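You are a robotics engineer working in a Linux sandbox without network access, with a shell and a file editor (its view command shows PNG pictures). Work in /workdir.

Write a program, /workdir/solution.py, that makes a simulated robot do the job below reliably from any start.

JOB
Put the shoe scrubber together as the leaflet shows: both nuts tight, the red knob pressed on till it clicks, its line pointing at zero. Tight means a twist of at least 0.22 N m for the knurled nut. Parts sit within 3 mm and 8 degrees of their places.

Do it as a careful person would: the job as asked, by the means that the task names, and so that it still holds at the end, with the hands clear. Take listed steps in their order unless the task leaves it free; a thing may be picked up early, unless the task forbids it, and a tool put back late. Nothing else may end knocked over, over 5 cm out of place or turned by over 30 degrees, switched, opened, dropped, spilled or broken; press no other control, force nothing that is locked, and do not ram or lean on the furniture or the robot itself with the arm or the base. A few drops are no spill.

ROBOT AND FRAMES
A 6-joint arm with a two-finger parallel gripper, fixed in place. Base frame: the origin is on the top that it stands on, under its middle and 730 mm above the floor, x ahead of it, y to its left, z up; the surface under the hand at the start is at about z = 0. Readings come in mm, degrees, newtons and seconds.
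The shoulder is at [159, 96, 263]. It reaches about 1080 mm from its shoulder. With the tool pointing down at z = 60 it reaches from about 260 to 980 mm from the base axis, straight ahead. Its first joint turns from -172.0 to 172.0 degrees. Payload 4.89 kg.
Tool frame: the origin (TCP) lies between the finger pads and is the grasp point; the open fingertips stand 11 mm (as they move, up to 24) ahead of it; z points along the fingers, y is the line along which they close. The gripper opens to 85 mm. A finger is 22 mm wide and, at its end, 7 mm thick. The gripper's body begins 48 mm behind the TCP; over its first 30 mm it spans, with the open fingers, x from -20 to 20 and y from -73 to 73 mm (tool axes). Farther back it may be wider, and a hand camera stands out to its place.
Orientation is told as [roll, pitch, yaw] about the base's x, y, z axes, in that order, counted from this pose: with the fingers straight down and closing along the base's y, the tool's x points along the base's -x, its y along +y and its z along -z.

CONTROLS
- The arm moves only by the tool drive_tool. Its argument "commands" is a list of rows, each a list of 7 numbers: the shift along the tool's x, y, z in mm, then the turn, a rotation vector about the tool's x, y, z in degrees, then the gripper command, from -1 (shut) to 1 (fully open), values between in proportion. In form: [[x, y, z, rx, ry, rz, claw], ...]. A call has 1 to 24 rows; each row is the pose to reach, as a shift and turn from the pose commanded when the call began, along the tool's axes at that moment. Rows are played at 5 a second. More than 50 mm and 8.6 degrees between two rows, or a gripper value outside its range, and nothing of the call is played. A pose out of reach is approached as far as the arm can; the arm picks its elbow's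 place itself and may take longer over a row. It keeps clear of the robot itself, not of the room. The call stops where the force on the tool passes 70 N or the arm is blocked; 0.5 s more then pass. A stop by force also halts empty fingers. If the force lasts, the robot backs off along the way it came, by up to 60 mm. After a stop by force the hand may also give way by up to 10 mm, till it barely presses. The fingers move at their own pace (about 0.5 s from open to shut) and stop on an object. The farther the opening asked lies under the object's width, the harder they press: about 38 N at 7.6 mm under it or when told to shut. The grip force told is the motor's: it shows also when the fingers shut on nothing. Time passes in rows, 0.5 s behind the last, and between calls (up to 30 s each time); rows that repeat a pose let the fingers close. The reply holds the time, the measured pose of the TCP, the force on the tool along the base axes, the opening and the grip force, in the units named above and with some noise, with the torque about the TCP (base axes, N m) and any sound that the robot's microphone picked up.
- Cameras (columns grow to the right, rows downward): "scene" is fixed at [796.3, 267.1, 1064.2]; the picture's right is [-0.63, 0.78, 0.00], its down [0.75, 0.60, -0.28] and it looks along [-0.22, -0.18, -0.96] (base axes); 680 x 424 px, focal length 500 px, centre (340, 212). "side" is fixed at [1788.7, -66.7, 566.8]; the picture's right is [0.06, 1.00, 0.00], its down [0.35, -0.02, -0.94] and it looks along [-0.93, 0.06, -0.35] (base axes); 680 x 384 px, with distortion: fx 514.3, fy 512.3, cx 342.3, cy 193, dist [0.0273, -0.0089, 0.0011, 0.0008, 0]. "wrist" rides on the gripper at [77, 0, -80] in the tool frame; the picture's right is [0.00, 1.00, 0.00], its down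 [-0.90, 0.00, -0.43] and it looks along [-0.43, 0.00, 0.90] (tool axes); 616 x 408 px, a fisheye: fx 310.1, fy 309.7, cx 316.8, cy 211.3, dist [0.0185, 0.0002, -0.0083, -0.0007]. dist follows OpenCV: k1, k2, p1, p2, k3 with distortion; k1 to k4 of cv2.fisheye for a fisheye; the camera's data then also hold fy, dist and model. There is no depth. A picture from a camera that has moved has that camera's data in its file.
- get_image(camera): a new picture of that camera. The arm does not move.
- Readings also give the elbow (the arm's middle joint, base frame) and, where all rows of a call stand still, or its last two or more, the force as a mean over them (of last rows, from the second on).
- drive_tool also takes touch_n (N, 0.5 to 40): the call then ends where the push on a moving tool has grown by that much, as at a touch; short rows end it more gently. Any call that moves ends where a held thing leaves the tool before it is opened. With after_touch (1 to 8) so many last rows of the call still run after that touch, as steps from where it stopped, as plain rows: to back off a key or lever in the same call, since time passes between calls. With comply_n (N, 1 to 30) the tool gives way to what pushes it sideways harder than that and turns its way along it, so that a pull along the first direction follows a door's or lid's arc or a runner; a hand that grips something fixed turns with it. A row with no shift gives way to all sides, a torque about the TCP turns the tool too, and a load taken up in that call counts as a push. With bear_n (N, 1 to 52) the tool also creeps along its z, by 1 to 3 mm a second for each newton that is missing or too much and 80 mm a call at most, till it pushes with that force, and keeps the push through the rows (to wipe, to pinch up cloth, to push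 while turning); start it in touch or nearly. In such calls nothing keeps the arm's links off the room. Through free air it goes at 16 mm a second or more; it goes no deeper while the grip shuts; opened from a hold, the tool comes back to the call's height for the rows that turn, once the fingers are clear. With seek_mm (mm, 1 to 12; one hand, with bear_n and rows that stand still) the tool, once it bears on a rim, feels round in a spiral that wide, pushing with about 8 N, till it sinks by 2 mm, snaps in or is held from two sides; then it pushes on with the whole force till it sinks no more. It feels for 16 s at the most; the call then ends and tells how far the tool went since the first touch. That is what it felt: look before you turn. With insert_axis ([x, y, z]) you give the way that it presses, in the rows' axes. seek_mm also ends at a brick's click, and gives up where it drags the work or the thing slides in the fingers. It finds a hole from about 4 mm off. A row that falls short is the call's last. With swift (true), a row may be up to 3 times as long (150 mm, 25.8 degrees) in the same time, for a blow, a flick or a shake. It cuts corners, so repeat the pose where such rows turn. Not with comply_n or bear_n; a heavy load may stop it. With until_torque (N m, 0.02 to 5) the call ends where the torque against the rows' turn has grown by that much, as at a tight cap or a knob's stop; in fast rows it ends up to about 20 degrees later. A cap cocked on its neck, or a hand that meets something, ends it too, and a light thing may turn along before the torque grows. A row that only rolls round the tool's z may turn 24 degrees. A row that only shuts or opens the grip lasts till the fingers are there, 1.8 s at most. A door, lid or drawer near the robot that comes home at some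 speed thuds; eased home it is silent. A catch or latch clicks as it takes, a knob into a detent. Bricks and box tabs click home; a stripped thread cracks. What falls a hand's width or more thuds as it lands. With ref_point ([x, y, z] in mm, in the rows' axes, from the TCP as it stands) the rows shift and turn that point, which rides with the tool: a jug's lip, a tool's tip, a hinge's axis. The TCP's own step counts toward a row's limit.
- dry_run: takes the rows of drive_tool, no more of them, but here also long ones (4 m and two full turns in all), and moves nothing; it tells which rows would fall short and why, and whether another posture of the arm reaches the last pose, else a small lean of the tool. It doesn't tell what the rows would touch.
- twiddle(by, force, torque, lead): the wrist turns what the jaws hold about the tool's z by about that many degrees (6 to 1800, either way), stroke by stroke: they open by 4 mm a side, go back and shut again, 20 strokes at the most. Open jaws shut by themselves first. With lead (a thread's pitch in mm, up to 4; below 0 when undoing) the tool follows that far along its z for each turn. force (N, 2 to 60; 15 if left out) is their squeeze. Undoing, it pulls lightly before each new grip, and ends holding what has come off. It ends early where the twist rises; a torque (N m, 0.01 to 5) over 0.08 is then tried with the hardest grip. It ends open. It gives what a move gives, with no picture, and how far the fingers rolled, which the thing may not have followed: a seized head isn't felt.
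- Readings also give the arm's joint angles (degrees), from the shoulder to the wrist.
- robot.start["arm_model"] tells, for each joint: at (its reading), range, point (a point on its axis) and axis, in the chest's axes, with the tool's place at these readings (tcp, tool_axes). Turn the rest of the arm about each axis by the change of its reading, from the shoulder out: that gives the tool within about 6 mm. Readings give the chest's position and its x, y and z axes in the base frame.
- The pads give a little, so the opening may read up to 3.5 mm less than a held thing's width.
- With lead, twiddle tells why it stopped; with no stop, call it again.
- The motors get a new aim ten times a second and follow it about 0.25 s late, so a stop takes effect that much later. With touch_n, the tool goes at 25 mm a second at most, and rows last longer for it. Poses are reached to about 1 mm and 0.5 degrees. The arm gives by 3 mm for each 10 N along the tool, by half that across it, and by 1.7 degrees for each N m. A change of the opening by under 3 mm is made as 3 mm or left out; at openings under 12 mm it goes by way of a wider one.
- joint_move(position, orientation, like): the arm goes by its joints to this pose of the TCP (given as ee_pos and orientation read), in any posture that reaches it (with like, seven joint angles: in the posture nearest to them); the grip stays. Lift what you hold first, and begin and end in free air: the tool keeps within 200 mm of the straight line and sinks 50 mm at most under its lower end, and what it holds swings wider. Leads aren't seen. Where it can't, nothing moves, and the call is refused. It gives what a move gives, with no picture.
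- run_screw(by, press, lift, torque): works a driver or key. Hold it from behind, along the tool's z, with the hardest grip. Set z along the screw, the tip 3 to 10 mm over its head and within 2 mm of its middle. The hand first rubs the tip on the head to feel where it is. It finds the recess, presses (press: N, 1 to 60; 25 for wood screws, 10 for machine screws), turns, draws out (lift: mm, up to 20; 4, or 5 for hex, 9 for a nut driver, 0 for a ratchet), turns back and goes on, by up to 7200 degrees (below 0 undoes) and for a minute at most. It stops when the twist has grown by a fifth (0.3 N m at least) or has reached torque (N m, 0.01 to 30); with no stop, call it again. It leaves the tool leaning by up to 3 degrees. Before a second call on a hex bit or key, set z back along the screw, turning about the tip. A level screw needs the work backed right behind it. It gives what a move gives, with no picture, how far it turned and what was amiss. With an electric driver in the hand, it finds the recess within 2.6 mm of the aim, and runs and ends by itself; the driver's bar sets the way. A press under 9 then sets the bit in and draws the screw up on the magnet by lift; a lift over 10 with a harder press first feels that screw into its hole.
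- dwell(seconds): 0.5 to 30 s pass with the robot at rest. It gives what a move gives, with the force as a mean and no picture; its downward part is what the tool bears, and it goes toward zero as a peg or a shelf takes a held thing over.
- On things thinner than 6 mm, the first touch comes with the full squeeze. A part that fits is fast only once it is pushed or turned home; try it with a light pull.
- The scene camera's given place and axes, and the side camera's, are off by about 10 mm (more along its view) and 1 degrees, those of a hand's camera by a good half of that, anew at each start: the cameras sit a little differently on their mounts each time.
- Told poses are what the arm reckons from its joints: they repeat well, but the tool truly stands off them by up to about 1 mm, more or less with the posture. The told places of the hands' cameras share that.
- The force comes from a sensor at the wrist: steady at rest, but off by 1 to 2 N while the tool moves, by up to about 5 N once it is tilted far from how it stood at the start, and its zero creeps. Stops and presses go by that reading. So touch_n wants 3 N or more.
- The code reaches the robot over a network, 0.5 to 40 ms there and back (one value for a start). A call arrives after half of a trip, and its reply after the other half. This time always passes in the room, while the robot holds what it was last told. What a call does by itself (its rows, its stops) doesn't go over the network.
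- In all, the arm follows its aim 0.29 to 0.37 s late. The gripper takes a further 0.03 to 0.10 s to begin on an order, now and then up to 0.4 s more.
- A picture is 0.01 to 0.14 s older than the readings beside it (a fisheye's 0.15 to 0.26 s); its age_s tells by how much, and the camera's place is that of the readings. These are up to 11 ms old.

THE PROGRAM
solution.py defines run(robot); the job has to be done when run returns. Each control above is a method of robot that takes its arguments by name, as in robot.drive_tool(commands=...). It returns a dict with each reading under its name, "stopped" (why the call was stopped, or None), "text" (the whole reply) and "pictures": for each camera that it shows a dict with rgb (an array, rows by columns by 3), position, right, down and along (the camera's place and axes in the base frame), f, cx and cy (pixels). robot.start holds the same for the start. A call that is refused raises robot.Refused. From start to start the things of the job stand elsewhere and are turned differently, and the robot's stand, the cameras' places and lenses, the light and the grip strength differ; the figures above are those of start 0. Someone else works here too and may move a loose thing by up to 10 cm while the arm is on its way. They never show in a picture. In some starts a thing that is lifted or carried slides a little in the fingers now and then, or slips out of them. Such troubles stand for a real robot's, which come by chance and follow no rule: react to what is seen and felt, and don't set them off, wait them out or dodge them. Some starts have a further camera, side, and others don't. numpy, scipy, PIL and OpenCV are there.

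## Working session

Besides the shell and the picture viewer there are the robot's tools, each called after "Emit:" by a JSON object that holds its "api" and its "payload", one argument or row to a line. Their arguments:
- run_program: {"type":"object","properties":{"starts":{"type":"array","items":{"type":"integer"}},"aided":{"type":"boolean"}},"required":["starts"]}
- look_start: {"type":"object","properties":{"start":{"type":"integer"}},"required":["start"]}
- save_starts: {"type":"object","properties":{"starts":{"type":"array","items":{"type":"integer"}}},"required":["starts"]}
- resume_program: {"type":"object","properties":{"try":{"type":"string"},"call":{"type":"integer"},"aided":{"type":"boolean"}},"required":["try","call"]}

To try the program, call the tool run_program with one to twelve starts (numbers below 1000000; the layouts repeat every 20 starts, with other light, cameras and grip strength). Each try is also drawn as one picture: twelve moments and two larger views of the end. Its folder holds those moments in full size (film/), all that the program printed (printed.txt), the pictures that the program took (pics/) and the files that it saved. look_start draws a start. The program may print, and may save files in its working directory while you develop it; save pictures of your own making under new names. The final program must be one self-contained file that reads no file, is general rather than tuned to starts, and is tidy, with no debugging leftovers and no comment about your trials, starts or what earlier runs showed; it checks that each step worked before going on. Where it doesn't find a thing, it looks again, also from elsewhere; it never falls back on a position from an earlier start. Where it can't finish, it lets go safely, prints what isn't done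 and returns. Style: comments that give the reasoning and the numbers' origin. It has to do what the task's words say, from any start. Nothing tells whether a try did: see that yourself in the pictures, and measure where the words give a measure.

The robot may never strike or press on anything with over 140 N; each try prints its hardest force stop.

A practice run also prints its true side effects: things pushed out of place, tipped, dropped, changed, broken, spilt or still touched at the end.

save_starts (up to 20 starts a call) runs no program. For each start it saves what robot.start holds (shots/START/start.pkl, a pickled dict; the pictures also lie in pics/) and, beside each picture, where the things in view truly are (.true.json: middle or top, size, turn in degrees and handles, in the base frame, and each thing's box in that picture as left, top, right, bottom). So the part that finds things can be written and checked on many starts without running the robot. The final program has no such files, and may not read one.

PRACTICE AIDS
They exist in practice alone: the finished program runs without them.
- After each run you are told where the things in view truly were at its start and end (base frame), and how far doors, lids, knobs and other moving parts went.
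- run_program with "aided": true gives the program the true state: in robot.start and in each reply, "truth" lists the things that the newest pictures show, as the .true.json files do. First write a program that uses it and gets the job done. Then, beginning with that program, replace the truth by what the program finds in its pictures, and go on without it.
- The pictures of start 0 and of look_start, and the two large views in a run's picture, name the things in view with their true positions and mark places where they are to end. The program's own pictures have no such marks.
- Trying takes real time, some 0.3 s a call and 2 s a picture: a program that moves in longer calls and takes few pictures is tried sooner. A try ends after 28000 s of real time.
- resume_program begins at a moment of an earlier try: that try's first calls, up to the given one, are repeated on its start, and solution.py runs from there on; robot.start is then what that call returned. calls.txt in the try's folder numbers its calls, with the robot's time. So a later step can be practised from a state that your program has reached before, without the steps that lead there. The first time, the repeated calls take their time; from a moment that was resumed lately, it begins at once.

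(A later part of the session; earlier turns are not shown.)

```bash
# Where two kinds seem to stand in one place, the one with the more telling colours is right.
ROUND_KINDS = (BLUE, YELLOW, CUP, KNOB, NUT, WHITE, COLLAR)


class Part:
    def __init__(self, kind, frame, score=1.0, views=()):
        self.kind, self.frame, self.score, self.views = kind, frame, score, list(views)

    @property
    def at(self):
        return self.frame[:3, 3]

    def block(self):
        return Block(self.frame, self.at[2], self.kind.radius, (GUARD_HALF if self.kind is GUARD else 0, 0))


def fit_part(kind, views, frame, leeway, reaches=(5, 4, 3, 2)):
    """The best fit of a part whose turn is not yet known. leeway is that of its shifts and tilts."""
    if kind.square_hole:
        for _ in range(2):
            turned = frame @ upright(0, 0, 0, square_turn(views, frame))
            fit = fit_edges(views, kind.edges, turned, [*leeway, 0.1], reaches)
            frame = fit.frame
        return fit
    turns, play = range(0, 360, 15) if kind is KNOB else [0], 6 if kind.period else 0.01
    fits = [fit_edges(views, kind.edges, frame @ upright(0, 0, 0, turn), [*leeway, play], reaches) for turn in turns]
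    return max(fits, key=lambda fit: fit.share)


class Load:
    """A part in the fingers. Later pictures are held against the one taken when it was gripped."""

    def __init__(self, part, view):
        self.kind = kind = part.kind
        # The fingers centre the part, and straighten it if it lay aslant.
        leeway = [2, 2, 0.05, *[0.05 + tilt_of(part.frame) / 2] * 2]
        shifts = (0, -3, 3, -6, 6) if kind is GUARD else (0,)
        fits = {x: fit_part(kind, [view], part.frame @ upright(x, 0, 0), leeway, (6, 4, 3, 2)) for x in shifts}
        fit = fits[max(shifts, key=lambda x: fits[x].share - 0.02 * abs(x))]
        log('gripped', difference(part.frame, fit.frame), round(fit.share, 2), TRUTH(kind, fit))  # DEV
        if fit.share < 0.35:
            raise Trouble(f'the {kind.name} is not in the fingers as it should be')
        self.edges = edges_as_seen(view, kind.edges, fit.frame)
        self.edges_frame = self.held = inverse(view.tool) @ fit.frame
        self.hole_turns = [0.0]

    def follow(self, view):
        """Update `held`, the part's frame in the tool's: it may have slid down or swung between the pads."""
        kind = self.kind
        if kind is GUARD:
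            # It is seen edge on, which shows neither a slide nor a swing.
            starts, leeway = [view.tool @ self.edges_frame], [2, 2, 0.05, 0.05, 0.05, 3]
        else:
            pads = pose([0, 0, tip_reach(kind.width) - kind.depth / 2])
            swings = [nudged(pads, [0, 0, 0, 0, angle, 0]) @ inverse(pads) for angle in (0, -10, 10)]
            starts = [raised(view.tool @ swing @ self.edges_frame, -drop)
                      for drop in (0, 3, 6, 9, -3, -6) for swing in swings]
            leeway = [3, 3, 3, 5, 5, 3 if kind is KNOB else 0.1]
        fits = [fit_edges([view], lambda eye: self.edges, start, leeway, (6, 4, 3, 2)) for start in starts]
        fit = max(fits, key=lambda fit: fit.share + 0.15 * (fit is fits[0]))
        log('held', difference(starts[0], fit.frame), round(fit.share, 2), round(fits[0].share, 2), TRUTH(kind, fit))  # DEV
        if fit.share < 0.4:
            if kind is GUARD:
                return
            raise Trouble(f'the {kind.name} sits badly in the fingers')
        self.edges_frame = inverse(view.tool) @ fit.frame
        # The light on the hole's chamfer changes as the hand turns, so its turn is taken from all pictures.
        self.hole_turns.append(square_turn([view], fit.frame) if kind.square_hole else 0.0)
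        self.held = self.edges_frame @ upright(0, 0, 0, np.median(self.hole_turns))

    def underside(self):
        """Points along the part's lower edge, in the tool's axes."""
        if self.kind is GUARD:
            z = -GUARD_HEIGHT - GUARD_SAG
            return apply(self.held, np.linspace([-GUARD_HALF, 0, z], [GUARD_HALF, 0, z], 15))
        return apply(self.held, circle(self.kind.radius, -self.kind.height, ANY, 16)[:, :3])


def facing_yaw(point):
    """The hand's yaw with the last joint in the middle of its range."""
    return Posture(hand_pose(point, 0)).first


def at_radius(point, low, high):
    """The point on the table, moved toward or away from the arm's column till it lies between two radii."""
    radius = apart(point, AXIS)
    return AXIS + (np.array([*point[:2], 0]) - AXIS) * np.clip(radius, low, high) / radius


class Bench:
    """What is known of the table, the looking that keeps it up to date, and the ways across it."""

    def __init__(self, arm):
        self.arm = arm
        self.base = None
        self.stacks = [DECK_Z, DECK_Z]
        self.guard_in = False
        self.loose = []
        self.load = None
        self.table = np.zeros((0, 2), np.float32)

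    # ---- moving about

    def blocks(self, without=None, spindle=None, deck=True):
        """All that the hand has to keep clear of, but for the part, spindle or deck that it works on."""
        blocks = [part.block() for part in self.loose if part is not without]
        blocks.append(Block(self.base, CHANNEL_TOP if deck else 0, 0, BASE_HALF))
        for index, (at, top) in enumerate(zip(SPINDLES, self.stacks)):
            if index != spindle:
                frame = self.base @ upright(*at, 0)
                blocks += [Block(frame, top, WHITE.radius), Block(frame, NUT_TOP, NUT.radius if top > 140 else 9)]
        if self.guard_in:
            blocks.append(Block(self.base @ upright(*CHANNEL, 0), DECK_Z + GUARD_HEIGHT, 3, (GUARD_HALF, 0)))
        return blocks

    def beside_base(self, point):
        """Level distance from the base's outline; below zero over the base."""
        return Block(self.base, np.inf, 0, BASE_HALF).distance(point)

    def body(self):
        """Points all over the hand and what it carries, in the tool's axes."""
        return np.vstack([hand_points(self.arm.opening), self.load.underside()]) if self.load else hand_points(85)

    def hang(self, tool):
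        """How far the hand or its load reaches below the TCP."""
        return -(self.body() @ tool[2, :3]).min()

    def climb(self, tool, height):
        """Waypoints from a pose up to a height.

        Over the base the way is straight up, for the leaflet may stand close by. Elsewhere it slants
        outward, which keeps the elbow forward, as soon as it is clear of what lies around.
        """
        top = at_height(tool, max(height, tool[2, 3]))
        if self.beside_base(tool[:3, 3]) < 20:
            return [within_reach(top)]
        top, points, blocks = within_reach(top, ELBOW_ROOM), self.body(), self.blocks()
        for z in [*np.arange(tool[2, 3], top[2, 3], 20), top[2, 3]]:
            corner = within_reach(at_height(tool, z))
            if all(clearance(way, points, blocks) > 15 for way in [corner, *route([corner, top], 20)]):
                break
        return [corner, top]

    def way_to(self, target, height=None):
        """Waypoints up, across and down; high enough to pass over the nuts unless a height is given."""
        height = height or max(TRAVEL_Z, NUT_TOP + 20 + self.hang(target))
        return [*self.climb(self.arm.tool, height), *self.climb(target, height)[::-1], target]

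    def go(self, target, height=None):
        self.arm.travel(*self.way_to(target, height))

    def look_from(self, tool, height=None):
        self.go(tool, height)
        return self.arm.look()

    def look_down_on(self, spot, aside=0.0):
        """A picture from above a spot. Over a near one the hand leans inward, which keeps the elbow forward."""
        # At 290 mm the camera, which sits behind the fingers, is still clear of the arm's column.
        spot = at_radius(spot, 290, 1000)
        # Turned farther than a quarter circle, the arm nears the mast on its stand.
        first = facing_yaw(spot)
        spot = AXIS + apart(spot, AXIS) * heading(bearing_of(spot) + np.clip(first, -92, 92) - first)
        at = spot + aside * heading(facing_yaw(spot) + 90)
        for lean in (0, -8, -16, -24):
            tool = hand_pose(at, facing_yaw(spot), lean)
            tool = at_height(tool, SURVEY_Z + max(self.hang(tool) - 40, 0))
            if Posture(tool).elbow_back < ELBOW_ROOM:
                break
        return self.look_from(within_reach(tool, ELBOW_ROOM), tool[2, 3])

    # ---- the base

    def base_model(self, cover=None):
        """The base's edges, less those that a part covers."""
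        def edges(eye):
            found = base_edges(eye, self.stacks, self.guard_in)
            if cover is None:
                return found
            kind, own = cover.kind, inverse(self.base) @ cover.frame
            if kind is GUARD:
                to_guard = inverse(own)
                hidden = crosses_box(apply(to_guard, eye), apply(to_guard, found[:, :3]),
                                     [-GUARD_HALF - 1, -3, -GUARD_HEIGHT], [GUARD_HALF + 1, 3, 0])
            else:
                x, y, top = own[:3, 3]
                wide_to = top - (kind.height / 2 if kind.square_hole else 0)
                hidden = hidden_by_drum(found[:, :3], eye, (x, y), kind.radius + 3, top - kind.height, wide_to)
            return found[~hidden]
        return edges

    def fit_base(self, views, guess, play=0.01):
        """The best fit near a guess from the colour search, which is good to about 6 mm and 3 degrees."""
        starts = [nudged(guess, [x, y, 0, 0, 0, turn]) for x, y, turn in
                  ((0, 0, 0), (5, 0, 0), (-5, 0, 0), (0, 5, 0), (0, -5, 0), (0, 0, 3), (0, 0, -3))]
        leeway = [8, 8, 1 + 8 * play, play, play, 4]
        return max((fit_edges(views, self.base_model(), start, leeway, (7, 5, 4, 3, 2)) for start in starts),
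                   key=lambda fit: fit.share)

    def find_base(self):
        """Find the base roughly, in the scene camera's pictures or by sweeping the hand camera over the table."""
        sweep = [AXIS + 520 * heading(bearing) for bearing in (0, 50, -50, 100, -100)]
        for spot in [None, None, *sweep]:
            views = [self.arm.look_at_scene(), self.arm.look() if spot is None else self.look_down_on(spot)]
            _, self.base = max((search_base(view, view.at_height(view.eye + view.frame[:3, 2], 0), reach)
                                for view, reach in zip(views, (700, 450))), key=lambda found: found[0])
            view = self.look_down_on(self.base[:3, 3])
            score, guess = search_base(view, self.base[:3, 3], 350)
            # The camera's seat is not known yet, so the base may seem raised and tilted.
            fit = self.fit_base([view], guess, play=1.0)
            log('find_base', score, fit.at, fit.yaw, fit.share, fit.count)  # DEV
            if score > 0.4 and fit.share > 0.45:
                self.base = upright(*fit.at[:2], 0, fit.yaw)
                return
        raise Unfinished('the scrubber base was not found')

    def calibrate_camera(self):
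        """Picture the base from all round, with turns, shifts and leans, and work out the camera's seat."""
        middle = at_radius(self.base[:3, 3], 380, 720)
        yaw = facing_yaw(middle)
        # The elbow may swing as far as the work on the base will need anyway.
        room = max(ELBOW_ROOM, Posture(hand_pose(self.base[:3, 3] + TRAVEL_Z * UP, yaw)).elbow_back)
        stations = ((0, 0, 0, 0, 300), (-75, 0, 0, -50, 260), (-145, 15, 0, 0, 245), (-20, -18, 0, 0, 245),
                    (70, 18, 0, 50, 245), (145, 0, 0, 0, 260), (60, -10, 40, 0, 230))
        views = []
        for twist in (0, 12):
            for turn, lean, ahead, aside, z in stations:
                at = middle + ahead * heading(yaw) + aside * heading(yaw + 90) + z * UP
                self.arm.travel(within_reach(hand_pose(at, yaw + turn + twist, lean), room))
                views.append(self.arm.look())
            self.arm.mount, agreeing = calibrate(views)
            for view in views:
                view.remount(self.arm.mount)
            fit = self.fit_base(views, search_base(views[0], self.base[:3, 3], 350)[1])
            log('mount', self.arm.mount, agreeing, 'base', fit.at, fit.yaw, fit.share)  # DEV
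            if agreeing > 200 and fit.share > 0.6:
                self.base = fit.frame
                return
        raise Trouble('the hand camera could not be calibrated')

    def follow_base(self, view, cover=None):
        """Bring the base's place up to date from a close picture; it stands loose and may have shifted."""
        fit = fit_edges([view], self.base_model(cover), self.base, [1.5, 1.5, 0.3, 0.03, 0.03, 0.4])
        log('follow_base', difference(self.base, fit.frame)[[0, 1, 2, 5]], round(fit.share, 2), fit.count)  # DEV
        # A picture that shows only a few of its edges proves nothing either way.
        if fit.share >= 0.5 and fit.count >= 25:
            self.base = upright(*fit.at, fit.yaw)
        elif fit.count >= 60:
            raise Trouble('the base is not where it was')

    def refind_base(self):
        for _ in range(2):
            views = [self.look_down_on(self.base[:3, 3], aside) for aside in (-45, 45)]
            guesses = [self.base] + [search_base(view, self.base[:3, 3], 350)[1] for view in views]
            fit = max((self.fit_base(views, guess) for guess in guesses), key=lambda fit: fit.share)
            log('refind_base', fit.at, fit.yaw, fit.share, fit.count)  # DEV
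            if fit.share > 0.5:
                self.base = upright(*fit.at, fit.yaw)
                return
            self.find_base()
        raise Unfinished('the scrubber base was lost from sight')

    # ---- the loose parts

    def may_lie_at(self, point, floor=0.0):
        """A loose part lies beside the base or, if it fell there, on the deck between the seats."""
        if floor:
            seats = apply(self.base, [[*at, 0] for at in (*SPINDLES, RING, KNOB_PIN)])
            return self.beside_base(point) < 0 and min(apart(point, seat) for seat in seats) > 20
        return 150 < apart(point, AXIS) < 1060 and self.beside_base(point) > 8

    def survey(self, spot, floor):
        """The parts around a spot. Two pictures must agree, which rules out the leaflet's and the floor's shapes."""
        views = [self.look_down_on(spot, aside) for aside in (-45, 45)]
        charts = [Chart(view, [*spot[:2], floor], 260) for view in views]
        self.note_table(charts[0])
        seen = []
        for kind in ROUND_KINDS:
            # Parts stand on the table or, 4 mm higher, on a tray.
            for score, point in charts[0].peaks(np.minimum(*map(kind.score, charts)), kind.height + 2, 0.3):
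                free = all(apart(point, part.at) > kind.radius + part.kind.radius - 10 for part in seen)
                if free and self.may_lie_at(point, floor):
                    fit = fit_part(kind, views, pose(point), [3, 3, 3, 0.01, 0.01], (3, 2, 2))
                    log('  seen', kind.name, round(score, 2), point[:2], 'fit', fit.at, round(fit.share, 2), TRUTH(kind, fit))  # DEV
                    if fit.share > 0.4 and -4 < fit.at[2] - kind.height - floor < 12:
                        seen.append(Part(kind, fit.frame, score * fit.share, views))
        score, frame = search_guard(charts, GUARD_HEIGHT + 4)
        if score > 0.45 and not self.guard_in and self.may_lie_at(frame[:3, 3], floor):
            fit = fit_edges(views, guard_edges, frame, [5, 5, 3, 0.01, 0.01, 3], (5, 4, 3, 2))
            log('  seen guard', round(score, 2), 'fit', fit.at, round(fit.share, 2), TRUTH(GUARD, fit))  # DEV
            # Any straight edge gives half of the guard's; only the guard gives both sides and its ends.
            if fit.share > 0.63:
                seen.append(Part(GUARD, fit.frame, score * fit.share, views))
        self.loose = seen + [part for part in self.loose if (apart(part.at, spot) > 140 or floor)
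                             and all(apart(part.at, other.at) > 30 for other in seen)]
        return seen

    def note_table(self, chart):
        """Add the wood in a chart to the table's outline. Specks and streaks on the floor do not count."""
        wood, seen = chart.layer('wood', -chart.centre[2])
        wood = (cv2.blur(wood * seen, (7, 7)) > 0.4).astype(np.uint8)
        wood = cv2.morphologyEx(wood, cv2.MORPH_OPEN, np.ones((int(70 / chart.cell),) * 2))
        corners = apply(self.base, [[x * BASE_HALF[0], y * BASE_HALF[1], 0] for x in (-1, 1) for y in (-1, 1)])
        points = np.vstack([self.table, chart.points(*np.nonzero(wood), 0)[:, :2], corners[:, :2]])
        self.table = cv2.convexHull(points.astype(np.float32))[:, 0]

    def inside_table(self, point):
        return cv2.pointPolygonTest(self.table, (float(point[0]), float(point[1])), True)

    def over_table(self, spot):
        """The spot, drawn toward the base till the hand over it stays within the table, clear of any wall."""
        for share in np.linspace(0, 1, 40):
            nearer = spot + (self.base[:3, 3] - spot) * share
            if self.inside_table(nearer) > 120:
                break
        return nearer

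    def spots_for(self, kind):
        """(spot, floor) to look for a part: where it was seen, where the scene camera suggests, then all round."""
        middle = self.base[:3, 3]
        yield from [(part.at, 0) for part in sorted(self.loose, key=lambda part: -part.score) if part.kind is kind]
        chart = Chart(self.arm.look_at_scene(), [*middle[:2], 0], 750)
        self.note_table(chart)

        def hints(sort):
            return [(score, point) for score, point in chart.peaks(sort.score(chart), 0, 0.4)
                    if self.inside_table(point) > -100 and self.may_lie_at(point)]

        # Parts lie together, so a hint beside a brightly coloured part is the likelier one.
        coloured = [point for sort in (YELLOW, CUP, KNOB, NUT, BLUE) for _, point in hints(sort)]
        ranked = sorted(hints(kind) if kind.score else [],
                        key=lambda hint: -hint[0] - 0.15 * sum(apart(hint[1], point) < 170 for point in coloured))
        rings = [[middle + radius * heading(bearing) for bearing in range(0, 360, step)]
                 for radius, step in ((260, 45), (500, 30))]
        yield from [(self.over_table(spot), 0) for spot in [point for _, point in ranked[:3]] + coloured + rings[0]]
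        yield middle, DECK_Z
        yield from [(self.over_table(spot), 0) for spot in rings[1]]

    def find(self, kind, shunned):
        """A part of this kind, and one at a place that gave trouble before only if there is no other."""
        visited, doubtful = [], []
        for spot, floor in self.spots_for(kind):
            if floor or all(apart(spot, other) > 90 for other in visited):
                visited.append(spot)
                try:
                    found = [part for part in self.survey(spot, floor) if part.kind is kind]
                except Trouble:
                    continue
                for part in sorted(found, key=lambda part: apart(part.at, spot) / 1000 - part.score):
                    if sum(apart(part.at, place) < 10 for place in shunned) < 2:
                        return part
                    doubtful.append(part)
        if not doubtful:
            raise Unfinished(f'no {kind.name} was found')
        return max(doubtful, key=lambda part: part.score)
E
cat > src/h_job.py <<'E'


# ------------------------------------------------------------------ the job

ATTEMPTS = 6
TOUCH = 12.0  # enough for a chamfer to draw a part in by a millimetre or two, far less than moves it in the fingers
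# A nut has to take 0.22 N m. The pads slip on it at about 0.45 N m, and the twist is read to about 0.03.
NUT_AIM, NUT_TIGHT = 0.42, 0.3
KNOB_PUSH = 55.0  # push fits take up to 45 N


class Seat:
    """A part's place on the base. All heights are those of the part's top, but for the entry that it passes.

    Under `caught` the part is past whatever could catch it; at `release` it is let go.
    """

    def __init__(self, kind, at, entry, home, caught, release=None, spindle=None):
        self.kind, self.at, self.home, self.caught, self.spindle = kind, at, home, caught, spindle
        self.hover = entry + kind.height + 10
        self.release = release or home
        # What the attempts on this seat have come to so far.
        self.taken_at, self.bad_yaws, self.carries = [], [], 0
        self.visited = False

    def places(self, z):
        """The ways that the part may stand there, in the base's frame."""
        return [upright(*self.at, z, yaw) for yaw in range(0, 360, self.kind.period or 15)]


def leaflet():
    """The seats, in the leaflet's order."""
    seats, top = [], DECK_Z
    for kind in (COLLAR, BLUE, YELLOW, WHITE):
        top += kind.height
        # Lower than 106 mm the palm would meet the spindle's tip; from there a part slides home by itself.
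        seats += [Seat(kind, at, SPINDLE_TOP, top, SHOULDER_Z + kind.height - 7, max(top, 106), index)
                  for index, at in enumerate(SPINDLES)]
    # A nut rests on its thread's start six turns above its seat.
    start = NUT_TOP + 6 * THREAD_PITCH
    seats += [Seat(NUT, at, SPINDLE_TOP, NUT_TOP, start + 2.5, start, index) for index, at in enumerate(SPINDLES)]
    return seats + [Seat(GUARD, CHANNEL, CHANNEL_TOP, DECK_Z + GUARD.height, DECK_Z + GUARD.height + 5),
                    Seat(KNOB, KNOB_PIN, KNOB_PIN_TOP, KNOB_TOP, KNOB_TOP + 4),
                    Seat(CUP, RING, RING_TOP, PANEL_Z + CUP.height, PANEL_Z + CUP.height + 4)]


def grip_pose(part, yaw, lean):
    kind = part.kind
    depth, shift = kind.depth, np.zeros(3)
    if kind.square_hole:
        # A leaning finger's corner must stay above the flange under the hub.
        depth -= max(11 * np.sin(np.radians(abs(lean))) - 1.5, 0)
    elif kind is GUARD:
        # 20 mm off its middle, the camera sees the guard's end.
        shift = -20 * heading(yaw - yaw_of(part.frame))
    else:
        depth = np.clip(part.at[2] - TRAY_RIM - 1.5, 6, depth)
    return part.frame @ backed(hand_pose(shift - depth * UP, yaw - yaw_of(part.frame), lean), tip_reach(kind.width))


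def awkwardness(tool, points, blocks):
    """Cost of a working pose: for coming within 20 mm of things, for nearing a joint's end, for a twisted wrist."""
    if not (reachable(tool) and reachable(raised(tool, 35))):
        return np.inf
    tight = sum(not reachable(tool, margin) for margin in (3, 6, 9))
    return 3 * max(20 - clearance(tool, points, blocks), 0) + 15 * tight + abs(Posture(tool).last) / 20


class Job:
    def __init__(self, robot):
        self.arm = Arm(robot)
        self.bench = Bench(self.arm)
        self.to_do = leaflet()
        self.troubles = (Trouble, robot.Refused)
        self.last_grip = None
        self.base_drawn = 0.0

    # ---- taking a part

    def best_place(self, seat, held):
        """(cost, place in the base's frame) of the handiest way to seat a part held like this."""
        points, blocks = hand_points(seat.kind.width + 12), self.bench.blocks(spindle=seat.spindle, deck=False)
        return min(((awkwardness(self.bench.base @ place @ inverse(held), points, blocks), place)
                    for place in seat.places(seat.release)), key=lambda option: option[0])

    def choose_grip(self, part, seat):
        """Yaw and lean of the grip that is handiest both here and at the seat. Very near or far parts need a lean."""
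        kind = part.kind
        points, blocks = hand_points(kind.width + 22), self.bench.blocks(without=part)
        yaws = yaw_of(part.frame) + np.array([0, 180]) if kind is GUARD else np.arange(0, 360, 15)
        options = []
        for lean in (0, 6, -6, 12, -12, 18, -18, 24, -24, 29, -29):
            for yaw in yaws:
                grip = grip_pose(part, yaw, lean)
                cost = 3 * abs(lean) + 60 * sum(abs(wrap(yaw - bad, 180)) < 40 for bad in seat.bad_yaws)
                cost += awkwardness(grip, points, blocks) if reachable(backed(grip, 40)) else np.inf
                if cost < min([option[0] for option in options], default=1000) + 80:
                    options.append((cost + self.best_place(seat, inverse(grip) @ part.frame)[0], yaw, lean))
        for cost, yaw, lean in sorted(options)[:25]:
            grip = grip_pose(part, yaw, lean)
            if cost < np.inf and self.arm.can_follow([*self.bench.way_to(backed(grip, kind.depth + 22)), grip]):
                log('grip', kind.name, round(cost), yaw, lean)  # DEV
                return yaw, lean
        raise Trouble(f'the {kind.name} is out of reach')

    @staticmethod
    def measure(part, views):
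        """Fit the part to close pictures. It stands upright unless it plainly rests on something, like a tray's rim."""
        kind = part.kind
        fit = fit_part(kind, views, upright(*part.at, yaw_of(part.frame)), [3, 3, 3, 0.01, 0.01])
        tilted = fit_edges(views, kind.edges, fit.frame, [3, 3, 3, 8, 8, 0.5], (5, 4, 3, 2, 2))
        if tilt_of(tilted.frame) > 6 and tilted.share > fit.share + 0.06:
            fit = tilted
        # Someone may have moved it since the older pictures, so the newest has to agree by itself.
        newest = fit_edges(views[-1:], kind.edges, fit.frame, [0.3, 0.3, 0.3, 0.01, 0.01, 0.01], (2, 2))
        log('measure', fit.at, round(fit.yaw, 1), round(fit.share, 2), 'tilted', round(tilt_of(tilted.frame), 1), round(tilted.share, 2), 'newest', round(newest.share, 2), TRUTH(kind, fit))  # DEV
        if min(fit.share, newest.share + 0.05) < 0.45:
            raise Trouble(f'the {kind.name} is not where it was')
        part.frame = fit.frame

    def look_from_aside(self, grip):
        """A picture whose rays cross those from just above the grip at about 20 degrees."""
        bench = self.bench
        room = max(ELBOW_ROOM, Posture(backed(grip, 50)).elbow_back)
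        stations = [within_reach(nudged(grip, [x, y, -110, 0, 0, 0]), room) for x, y in ((0, 50), (0, -50), (-50, 0))]
        for tool in stations:
            if clearance(tool, bench.body(), bench.blocks()) > 15 and self.arm.can_follow(bench.way_to(tool)):
                return bench.look_from(tool)
        return bench.look_from(within_reach(backed(grip, 110), room))

    def take(self, seat):
        arm, bench, kind = self.arm, self.bench, seat.kind
        arm.aim_opening(85)
        part = bench.find(kind, seat.taken_at)
        seat.taken_at.append(part.at)
        views = [self.look_from_aside(grip_pose(part, *self.choose_grip(part, seat)))]
        self.measure(part, part.views + views)
        yaw, lean = self.choose_grip(part, seat)
        above = backed(grip_pose(part, yaw, lean), kind.depth + 22)
        arm.aim_opening(kind.width + 22)
        turning = np.abs(difference(arm.tool, above)[3:]).max() > 20
        views.append(bench.look_from(above, None if turning else arm.at[2]))
        self.measure(part, views)
        self.last_grip = grip_pose(part, yaw, lean)
        if not arm.move(self.last_grip, step=5, touch_n=10):
            seat.bad_yaws.append(yaw)
            raise Trouble(f'a finger met something beside the {kind.name}')
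        arm.settle(self.last_grip)
        arm.grip(kind.width)
        bench.load, seat.carries = Load(part, arm.look()), 0
        bench.loose = [other for other in bench.loose if other is not part]
        arm.travel(self.over_last_grip(), step=12)
        bench.load.follow(arm.look())

    def over_last_grip(self):
        """Leaving along the fingers also draws a disc out from under the robot's stand."""
        upright_only = self.bench.load.kind is GUARD
        return within_reach(raised(self.last_grip, 50) if upright_only else backed(self.last_grip, 50))

    def let_go(self):
        self.arm.release(self.bench.load.kind.width + 14)
        self.bench.load = None

    def put_back(self):
        """Set the load down where it was taken."""
        arm, bench = self.arm, self.bench
        over = self.over_last_grip()
        bench.go(over)
        arm.move(self.last_grip, raised(self.last_grip, -2), step=4, touch_n=TOUCH)
        bench.loose.append(Part(bench.load.kind, arm.tool @ bench.load.held))
        self.let_go()
        arm.travel(over, step=12)

    # ---- seating a part

    def load_frame(self):
        return self.arm.tool @ self.bench.load.held

    def tool_for(self, place, z):
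        """The tool pose that has the load at a place on the base, its top at the height z."""
        return self.bench.base @ at_height(place, z) @ inverse(self.bench.load.held)

    def look_past_load(self):
        """One picture shows both the load and the base, so the camera's own errors largely cancel."""
        view = self.arm.look()
        self.bench.load.follow(view)
        self.bench.follow_base(view, Part(self.bench.load.kind, self.load_frame()))

    def carry(self, seat):
        """Bring the load over its seat, and return the way that it is to stand there."""
        arm, bench, kind = self.arm, self.bench, seat.kind
        seat.carries += 1
        cost, place = self.best_place(seat, bench.load.held)
        if cost == np.inf:
            raise Trouble(f'the seat of the {kind.name} is out of reach')
        passing = NUT_TOP + 20 + kind.height + (GUARD_SAG if kind is GUARD else 0)
        bench.go(within_reach(self.tool_for(place, passing)))
        self.look_past_load()
        seat.visited = True
        if kind is GUARD and seat.carries > 1:
            self.regrip_guard(seat, place, passing)
        if not arm.move(self.tool_for(place, seat.hover), step=5, hold=3, touch_n=TOUCH):
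            raise Trouble(f'the {kind.name} met something above its seat')
        self.look_past_load()
        arm.settle(self.tool_for(place, seat.hover))
        return place

    def regrip_guard(self, seat, place, passing):
        """Stand the guard on the deck beside its channel, which undoes a swing, and grip it at full depth again."""
        arm, bench = self.arm, self.bench
        # 16 mm from the channel's middle it stands clear of both the channel's wall and the brushes.
        beside = pose([0, -16, 0]) @ place
        arm.travel(within_reach(self.tool_for(beside, passing)))
        grip = self.tool_for(beside, seat.home)
        arm.move(raised(grip, 40), raised(grip, -5), step=4, touch_n=TOUCH + 4)
        log('stood guard', arm.at[2] - grip[2, 3], bool(arm.stopped))  # DEV
        self.let_go()
        arm.move(grip, step=4, hold=2)
        arm.grip(GUARD.width)
        bench.load = Load(Part(GUARD, bench.base @ at_height(beside, seat.home)), arm.look())
        arm.travel(raised(arm.tool, GUARD_SAG), step=12)

    def feed(self, seat, place):
        """Lower the load into its seat. Where it catches, lift it a little and try just beside."""
        arm, kind = self.arm, seat.kind
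        # The chamfers take up about 1 mm and 4 degrees, and often centre a part at its first touch.
        tries = [(0, 0, 0), (0, 0, 0)]
        if kind is GUARD:
            tries += [(0, -1.3, 0), (0, 1.3, 0), (2.5, 0, 0), (-2.5, 0, 0)]
        else:
            tries += [(*1.3 * heading(bearing)[:2], 0) for bearing in (0, 180, 90, 270)]
            tries += [(0, 0, 5), (0, 0, -5)] if kind.square_hole else []
            tries += [(*2.2 * heading(bearing)[:2], 0) for bearing in (45, 225, 135, 315)]
        for number, (x, y, turn) in enumerate(tries):
            aim = place @ upright(x, y, 0, turn)
            if number:
                arm.move(self.tool_for(aim, self.load_frame()[2, 3] + 3), hold=2)
            arm.move(self.tool_for(aim, max(seat.caught - 6, seat.release - 2)), step=3, touch_n=TOUCH)
            log('feed', (round(x, 1), round(y, 1), turn), difference(self.bench.base @ at_height(place, 0), self.load_frame())[[0, 1, 2, 5]], bool(arm.stopped))  # DEV
            if self.load_frame()[2, 3] < seat.caught:
                break
        else:
            raise Trouble(f'the {kind.name} would not go into its seat')
        # Go on from where the seat has drawn the part to.
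        aim = inverse(self.bench.base) @ self.load_frame()
        aim = upright(*aim[:3, 3], yaw_of(aim))
        for _ in range(3):
            if self.load_frame()[2, 3] < seat.release + 1.5:
                break
            arm.move(self.tool_for(aim, seat.release - 2), step=4, touch_n=TOUCH)
            log('lower', self.load_frame()[2, 3], bool(arm.stopped))  # DEV

    def bring(self, seat):
        """Put a part into its seat, and return the height of its top."""
        # A part that would not go in twice probably sits in the fingers other than it seems.
        if self.bench.load and seat.carries >= 2 and seat.kind is not GUARD:
            self.put_back()
        if not self.bench.load:
            self.take(seat)
        self.arm.heard = ''
        self.feed(seat, self.carry(seat))
        top = self.load_frame()[2, 3]
        self.let_go()
        return top

    # ---- checking and fastening a part

    def look_at_seat(self, seat):
        """The part's fit if it is seen home in its seat, from one of up to three sides; else None."""
        arm, bench, kind = self.arm, self.bench, seat.kind

        def edges(eye):
            found = kind.edges(eye)
            if not kind.square_hole:
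                return found
            spindle = hidden_by_drum(found[:, :3], eye, (0, 0), 9.5, 0, SPINDLE_TOP - seat.home)
            return found[~spindle & (np.hypot(found[:, 0], found[:, 1]) > 12)]

        def station(turn):
            low = hand_pose(apply(bench.base, [*seat.at, seat.home + 70]), yaw_of(bench.base) + turn)
            heights = [raised(low, rise) for rise in range(0, 120, 10)]
            return next((tool for tool in heights if clearance(tool, bench.body(), bench.blocks()) > 25), heights[-1])

        # Seen from along the base, the other spindle is in the way and the guard's height does not show.
        stations = [within_reach(station(turn)) for turn in (90, 270, 45, 135, 225, 315)]
        stations.sort(key=lambda tool: abs(Posture(tool).last - Posture(arm.tool).last))
        for tool in [tool for tool in stations if reachable(tool)][:3]:
            view = bench.look_from(tool)
            bench.follow_base(view, Part(kind, bench.base @ upright(*seat.at, seat.home)))
            home = bench.base @ upright(*seat.at, seat.home)
            fit = fit_edges([view], edges, home, [0.7, 0.7, 3, 0.1, 0.1, 5 if kind is KNOB else 0.1])
            log('seated', kind.name, difference(home, fit.frame)[[0, 1, 2, 5]], round(fit.share, 2), fit.count, TRUTH(kind, fit))  # DEV
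            if fit.share > 0.5 and abs(fit.at[2] - home[2, 3]) < 2.5:
                return fit
        return None

    def feel_top(self, seat, force=TOUCH):
        """Push on the part with the fingertips, and return the height of its top; 0 if none is there."""
        arm, bench, kind = self.arm, self.bench, seat.kind
        # The fingers straddle a spindle, stand on the cup's rim, and else are shut.
        opening = 20 if kind.square_hole else 34 if kind is CUP else 0
        points, blocks = hand_points(opening), bench.blocks(spindle=seat.spindle, deck=False)
        # With its fingertips at 95 mm the palm is just clear of the spindle's tip.
        lowest = apply(bench.base, [*seat.at, max(seat.home - 5, 95 if kind.square_hole else 0)])
        options = [backed(hand_pose(lowest, yaw, lean), tip_reach(opening))
                   for yaw in range(0, 360, 15) for lean in ((0,) if opening else (0, -12, -24))]
        tips = min(options, key=lambda tool: awkwardness(tool, points, blocks) + 3 * (180 - tilt_of(tool)))
        bench.go(within_reach(at_height(tips, TRAVEL_Z)))
        arm.set_opening(opening)
        arm.travel(raised(tips, seat.hover - lowest[2]))
        if arm.move(tips, step=3, touch_n=force):
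            return 0.0
        log('felt', apply(arm.tool, [0, 0, tip_reach(opening)])[2], seat.home)  # DEV
        return apply(arm.tool, [0, 0, tip_reach(opening)])[2]

    def screw_down(self, seat, top):
        """Spin the nut down from a height with a light grip, then tighten it against the wrist's torque reading."""
        arm = self.arm

        def grip_at(z, last):
            nut = Part(NUT, self.bench.base @ upright(*seat.at, z))
            return grip_pose(nut, facing_yaw(nut.at) - last, 0)

        # A stroke turns the last joint on by 90 degrees. Near the column the camera must stay off to one side.
        last = max((-45, 65, -155),
                   key=lambda last: sum(reachable(grip_at(seat.home, last + turn), 4) for turn in (0, 45, 90)))

        def centre(z):
            # The hand creeps off the nut's axis from stroke to stroke.
            arm.travel(grip_at(z, last), step=5, hold=2)
            arm.settle(grip_at(z, last))

        for turn in range(10):
            centre(max(top - THREAD_PITCH * turn, seat.home))
            if arm.twiddle(360, 0.2, THREAD_PITCH):
                break
        else:
            raise Trouble('the nut does not run down its thread')
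        for _ in range(8):
            centre(seat.home)
            zero = arm.twist
            arm.grip(NUT.width)
            # The call counts the torque's growth only, and the grip itself may already twist the nut.
            rows = [nudged(arm.tool, [0, 0, 0, 0, 0, angle]) for angle in range(1, 25)]
            arm.play(rows, until_torque=max(NUT_AIM - (arm.twist - zero), 0.1))
            twist = NUT_AIM if arm.stopped else arm.twist - zero
            log('tighten', turn, twist, round(arm.twist - zero, 2), arm.stopped and arm.stopped[:50])  # DEV
            arm.release(NUT.width + 14)
            if twist > NUT_TIGHT:
                return
        raise Trouble('the nut would not come tight')

    def press_home(self, seat):
        """Press the knob on with the shut fingertips: it would slide between the pads before it clicks."""
        arm = self.arm
        if not self.feel_top(seat, 5):
            raise Trouble('the knob is not on its pin')
        # The arm gives 3 mm for 10 N, so each 2 mm add about 7 N.
        pushed = 0
        while 'snap' not in arm.heard and arm.force[2] < KNOB_PUSH and pushed < 26:
            arm.play([raised(arm.tool, -2)] * 3)
            pushed += 2
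            log('press', pushed, arm.at, arm.force, arm.heard)  # DEV
        arm.play([raised(arm.tool, pushed + 10)] * 2)
        if 'snap' not in arm.heard:
            raise Trouble('the knob did not click')

    def attempt(self, seat):
        arm, bench, kind = self.arm, self.bench, seat.kind
        # After a mishap at the seat the part may be there already. The fingers cannot reach down to a collar.
        top = 0.0
        if seat.visited and not bench.load:
            top = self.feel_top(seat) or (seat.home if kind is COLLAR and self.look_at_seat(seat) else 0.0)
        if top < seat.home - 3:
            top = self.bring(seat)
        elif kind is NUT:
            arm.travel(raised(arm.tool, 10))
            arm.set_opening(NUT.width + 14)
        if kind is NUT:
            self.screw_down(seat, top)
        elif kind is KNOB and 'snap' not in arm.heard:
            self.press_home(seat)
        if not self.look_at_seat(seat) and abs(self.feel_top(seat) - seat.home) > 3:
            raise Trouble(f'the {kind.name} is not home in its seat')

    # ---- the whole

    def make_room(self):
        """Draw the base a little outward if it stands too near for the hand to work upright over its spindles."""
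        arm, bench = self.arm, self.bench

        def spindles():
            return sorted(apply(bench.base, [[*at, 0] for at in SPINDLES]), key=lambda point: apart(point, AXIS))

        while True:
            near, far = spindles()
            outward = heading(bearing_of(near))
            # A thing counts as in its place within 50 mm, so the shifts stay under that in all.
            length = min(NEAREST_WRIST + 14 - apart(near, AXIS), 45 - self.base_drawn)
            if length < 4:
                return
            # The fingers close along the pull, so that the spindle cannot slide out between them.
            grip = min((hand_pose(far + 130 * UP, yaw_of(bench.base) + turn) for turn in range(0, 360, 90)),
                       key=lambda tool: length * abs(tool[:3, 0] @ outward) + abs(Posture(tool).last) / 100)
            arm.aim_opening(45)
            bench.follow_base(bench.look_from(at_height(grip, 200)))
            if not arm.move(grip, step=5, touch_n=10):
                raise Trouble('a finger met the spindle')
            arm.grip(2 * SPINDLE_HALF)
            self.base_drawn += length
            # Held so high up, the base would dig its front edge in; with most of its weight borne it slides freely.
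            there = pose(arm.at + length * outward, arm.tool[:3, :3])
            arm.move(raised(arm.tool, 5), raised(there, 5), there, step=3, hold=3, touch_n=40)
            arm.release(45)
            bench.base = pose(bench.base[:3, 3] + length * outward, bench.base[:3, :3])
            arm.travel(at_height(arm.tool, 200))
            arm.aim_opening(85)
            bench.refind_base()

    def prepare(self):
        self.bench.find_base()
        self.bench.calibrate_camera()
        self.make_room()

    def back_off(self):
        """Get the hand free after a mishap, keeping hold of a load only."""
        arm, bench = self.arm, self.bench
        if bench.load and arm.gripped is None:
            # It has slipped out, and is looked for under the hand first.
            bench.loose.append(Part(bench.load.kind, upright(*arm.at[:2], bench.load.kind.height)))
            bench.load = None
        if not bench.load and arm.gripped is not None:
            arm.release(arm.opening + 16)
        if bench.beside_base(arm.at) < 20:
            arm.travel(*bench.climb(arm.tool, max(TRAVEL_Z, NUT_TOP + 20 + bench.hang(arm.tool))), step=15)
        elif arm.at[2] < 150:
            arm.travel(within_reach(backed(arm.tool, 50)), step=15)

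    def persist(self, step, *arguments):
        for attempt in range(ATTEMPTS):
            try:
                if attempt:
                    self.back_off()
                    # Whatever went wrong at the base may have come of its shifting, or have shifted it.
                    if step != self.prepare and self.bench.beside_base(self.arm.at) < 20:
                        self.bench.refind_base()
                return step(*arguments)
            except self.troubles as trouble:
                print(f'Attempt {attempt + 1}: {trouble}.')
                log('TROUBLE', trouble)  # DEV
        raise Unfinished(f'{ATTEMPTS} attempts failed')

    def assemble(self):
        self.persist(self.prepare)
        while self.to_do:
            seat = self.to_do[0]
            self.persist(self.attempt, seat)
            if seat.kind.square_hole:
                self.bench.stacks[seat.spindle] = seat.home
            self.bench.guard_in |= seat.kind is GUARD
            self.to_do.pop(0)

    def stand_clear(self):
        """Set down whatever is still held, and leave the hand open high above the table."""
        try:
            self.back_off()
            if self.bench.load:
                self.put_back()
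            self.arm.aim_opening(85)
            self.bench.look_down_on(self.bench.base[:3, 3])
        except self.troubles as trouble:
            print(f'The hand could not be drawn clear: {trouble}.')


def run(robot):
    robot = Spy(robot)  # DEV
    job = Job(robot)
    try:
        job.assemble()
        print('The shoe scrubber is put together.')
    except Unfinished as reason:
        print(f'Stopped, as {reason}. Not fitted: {", ".join(seat.kind.name for seat in job.to_do)}.')
    job.stand_clear()
E
sed -i 's/^KNOB_PIN, KNOB_PIN_TOP = (124.0, -40.0), 70.0/KNOB_PIN, KNOB_PIN_TOP, KNOB_TOP = (124.0, -40.0), 70.0, 80.0/' src/d_models.py
dev/build.sh final && python -c "import solution" && awk 'length>120{print FILENAME": "FNR": "length}' solution.py; python -m pyflakes solution.py 2>&1 | head; dev/build.sh dev/nonut.py
```

```text
solution.py: 531: 122
python3.13: No module named pyflakes
```

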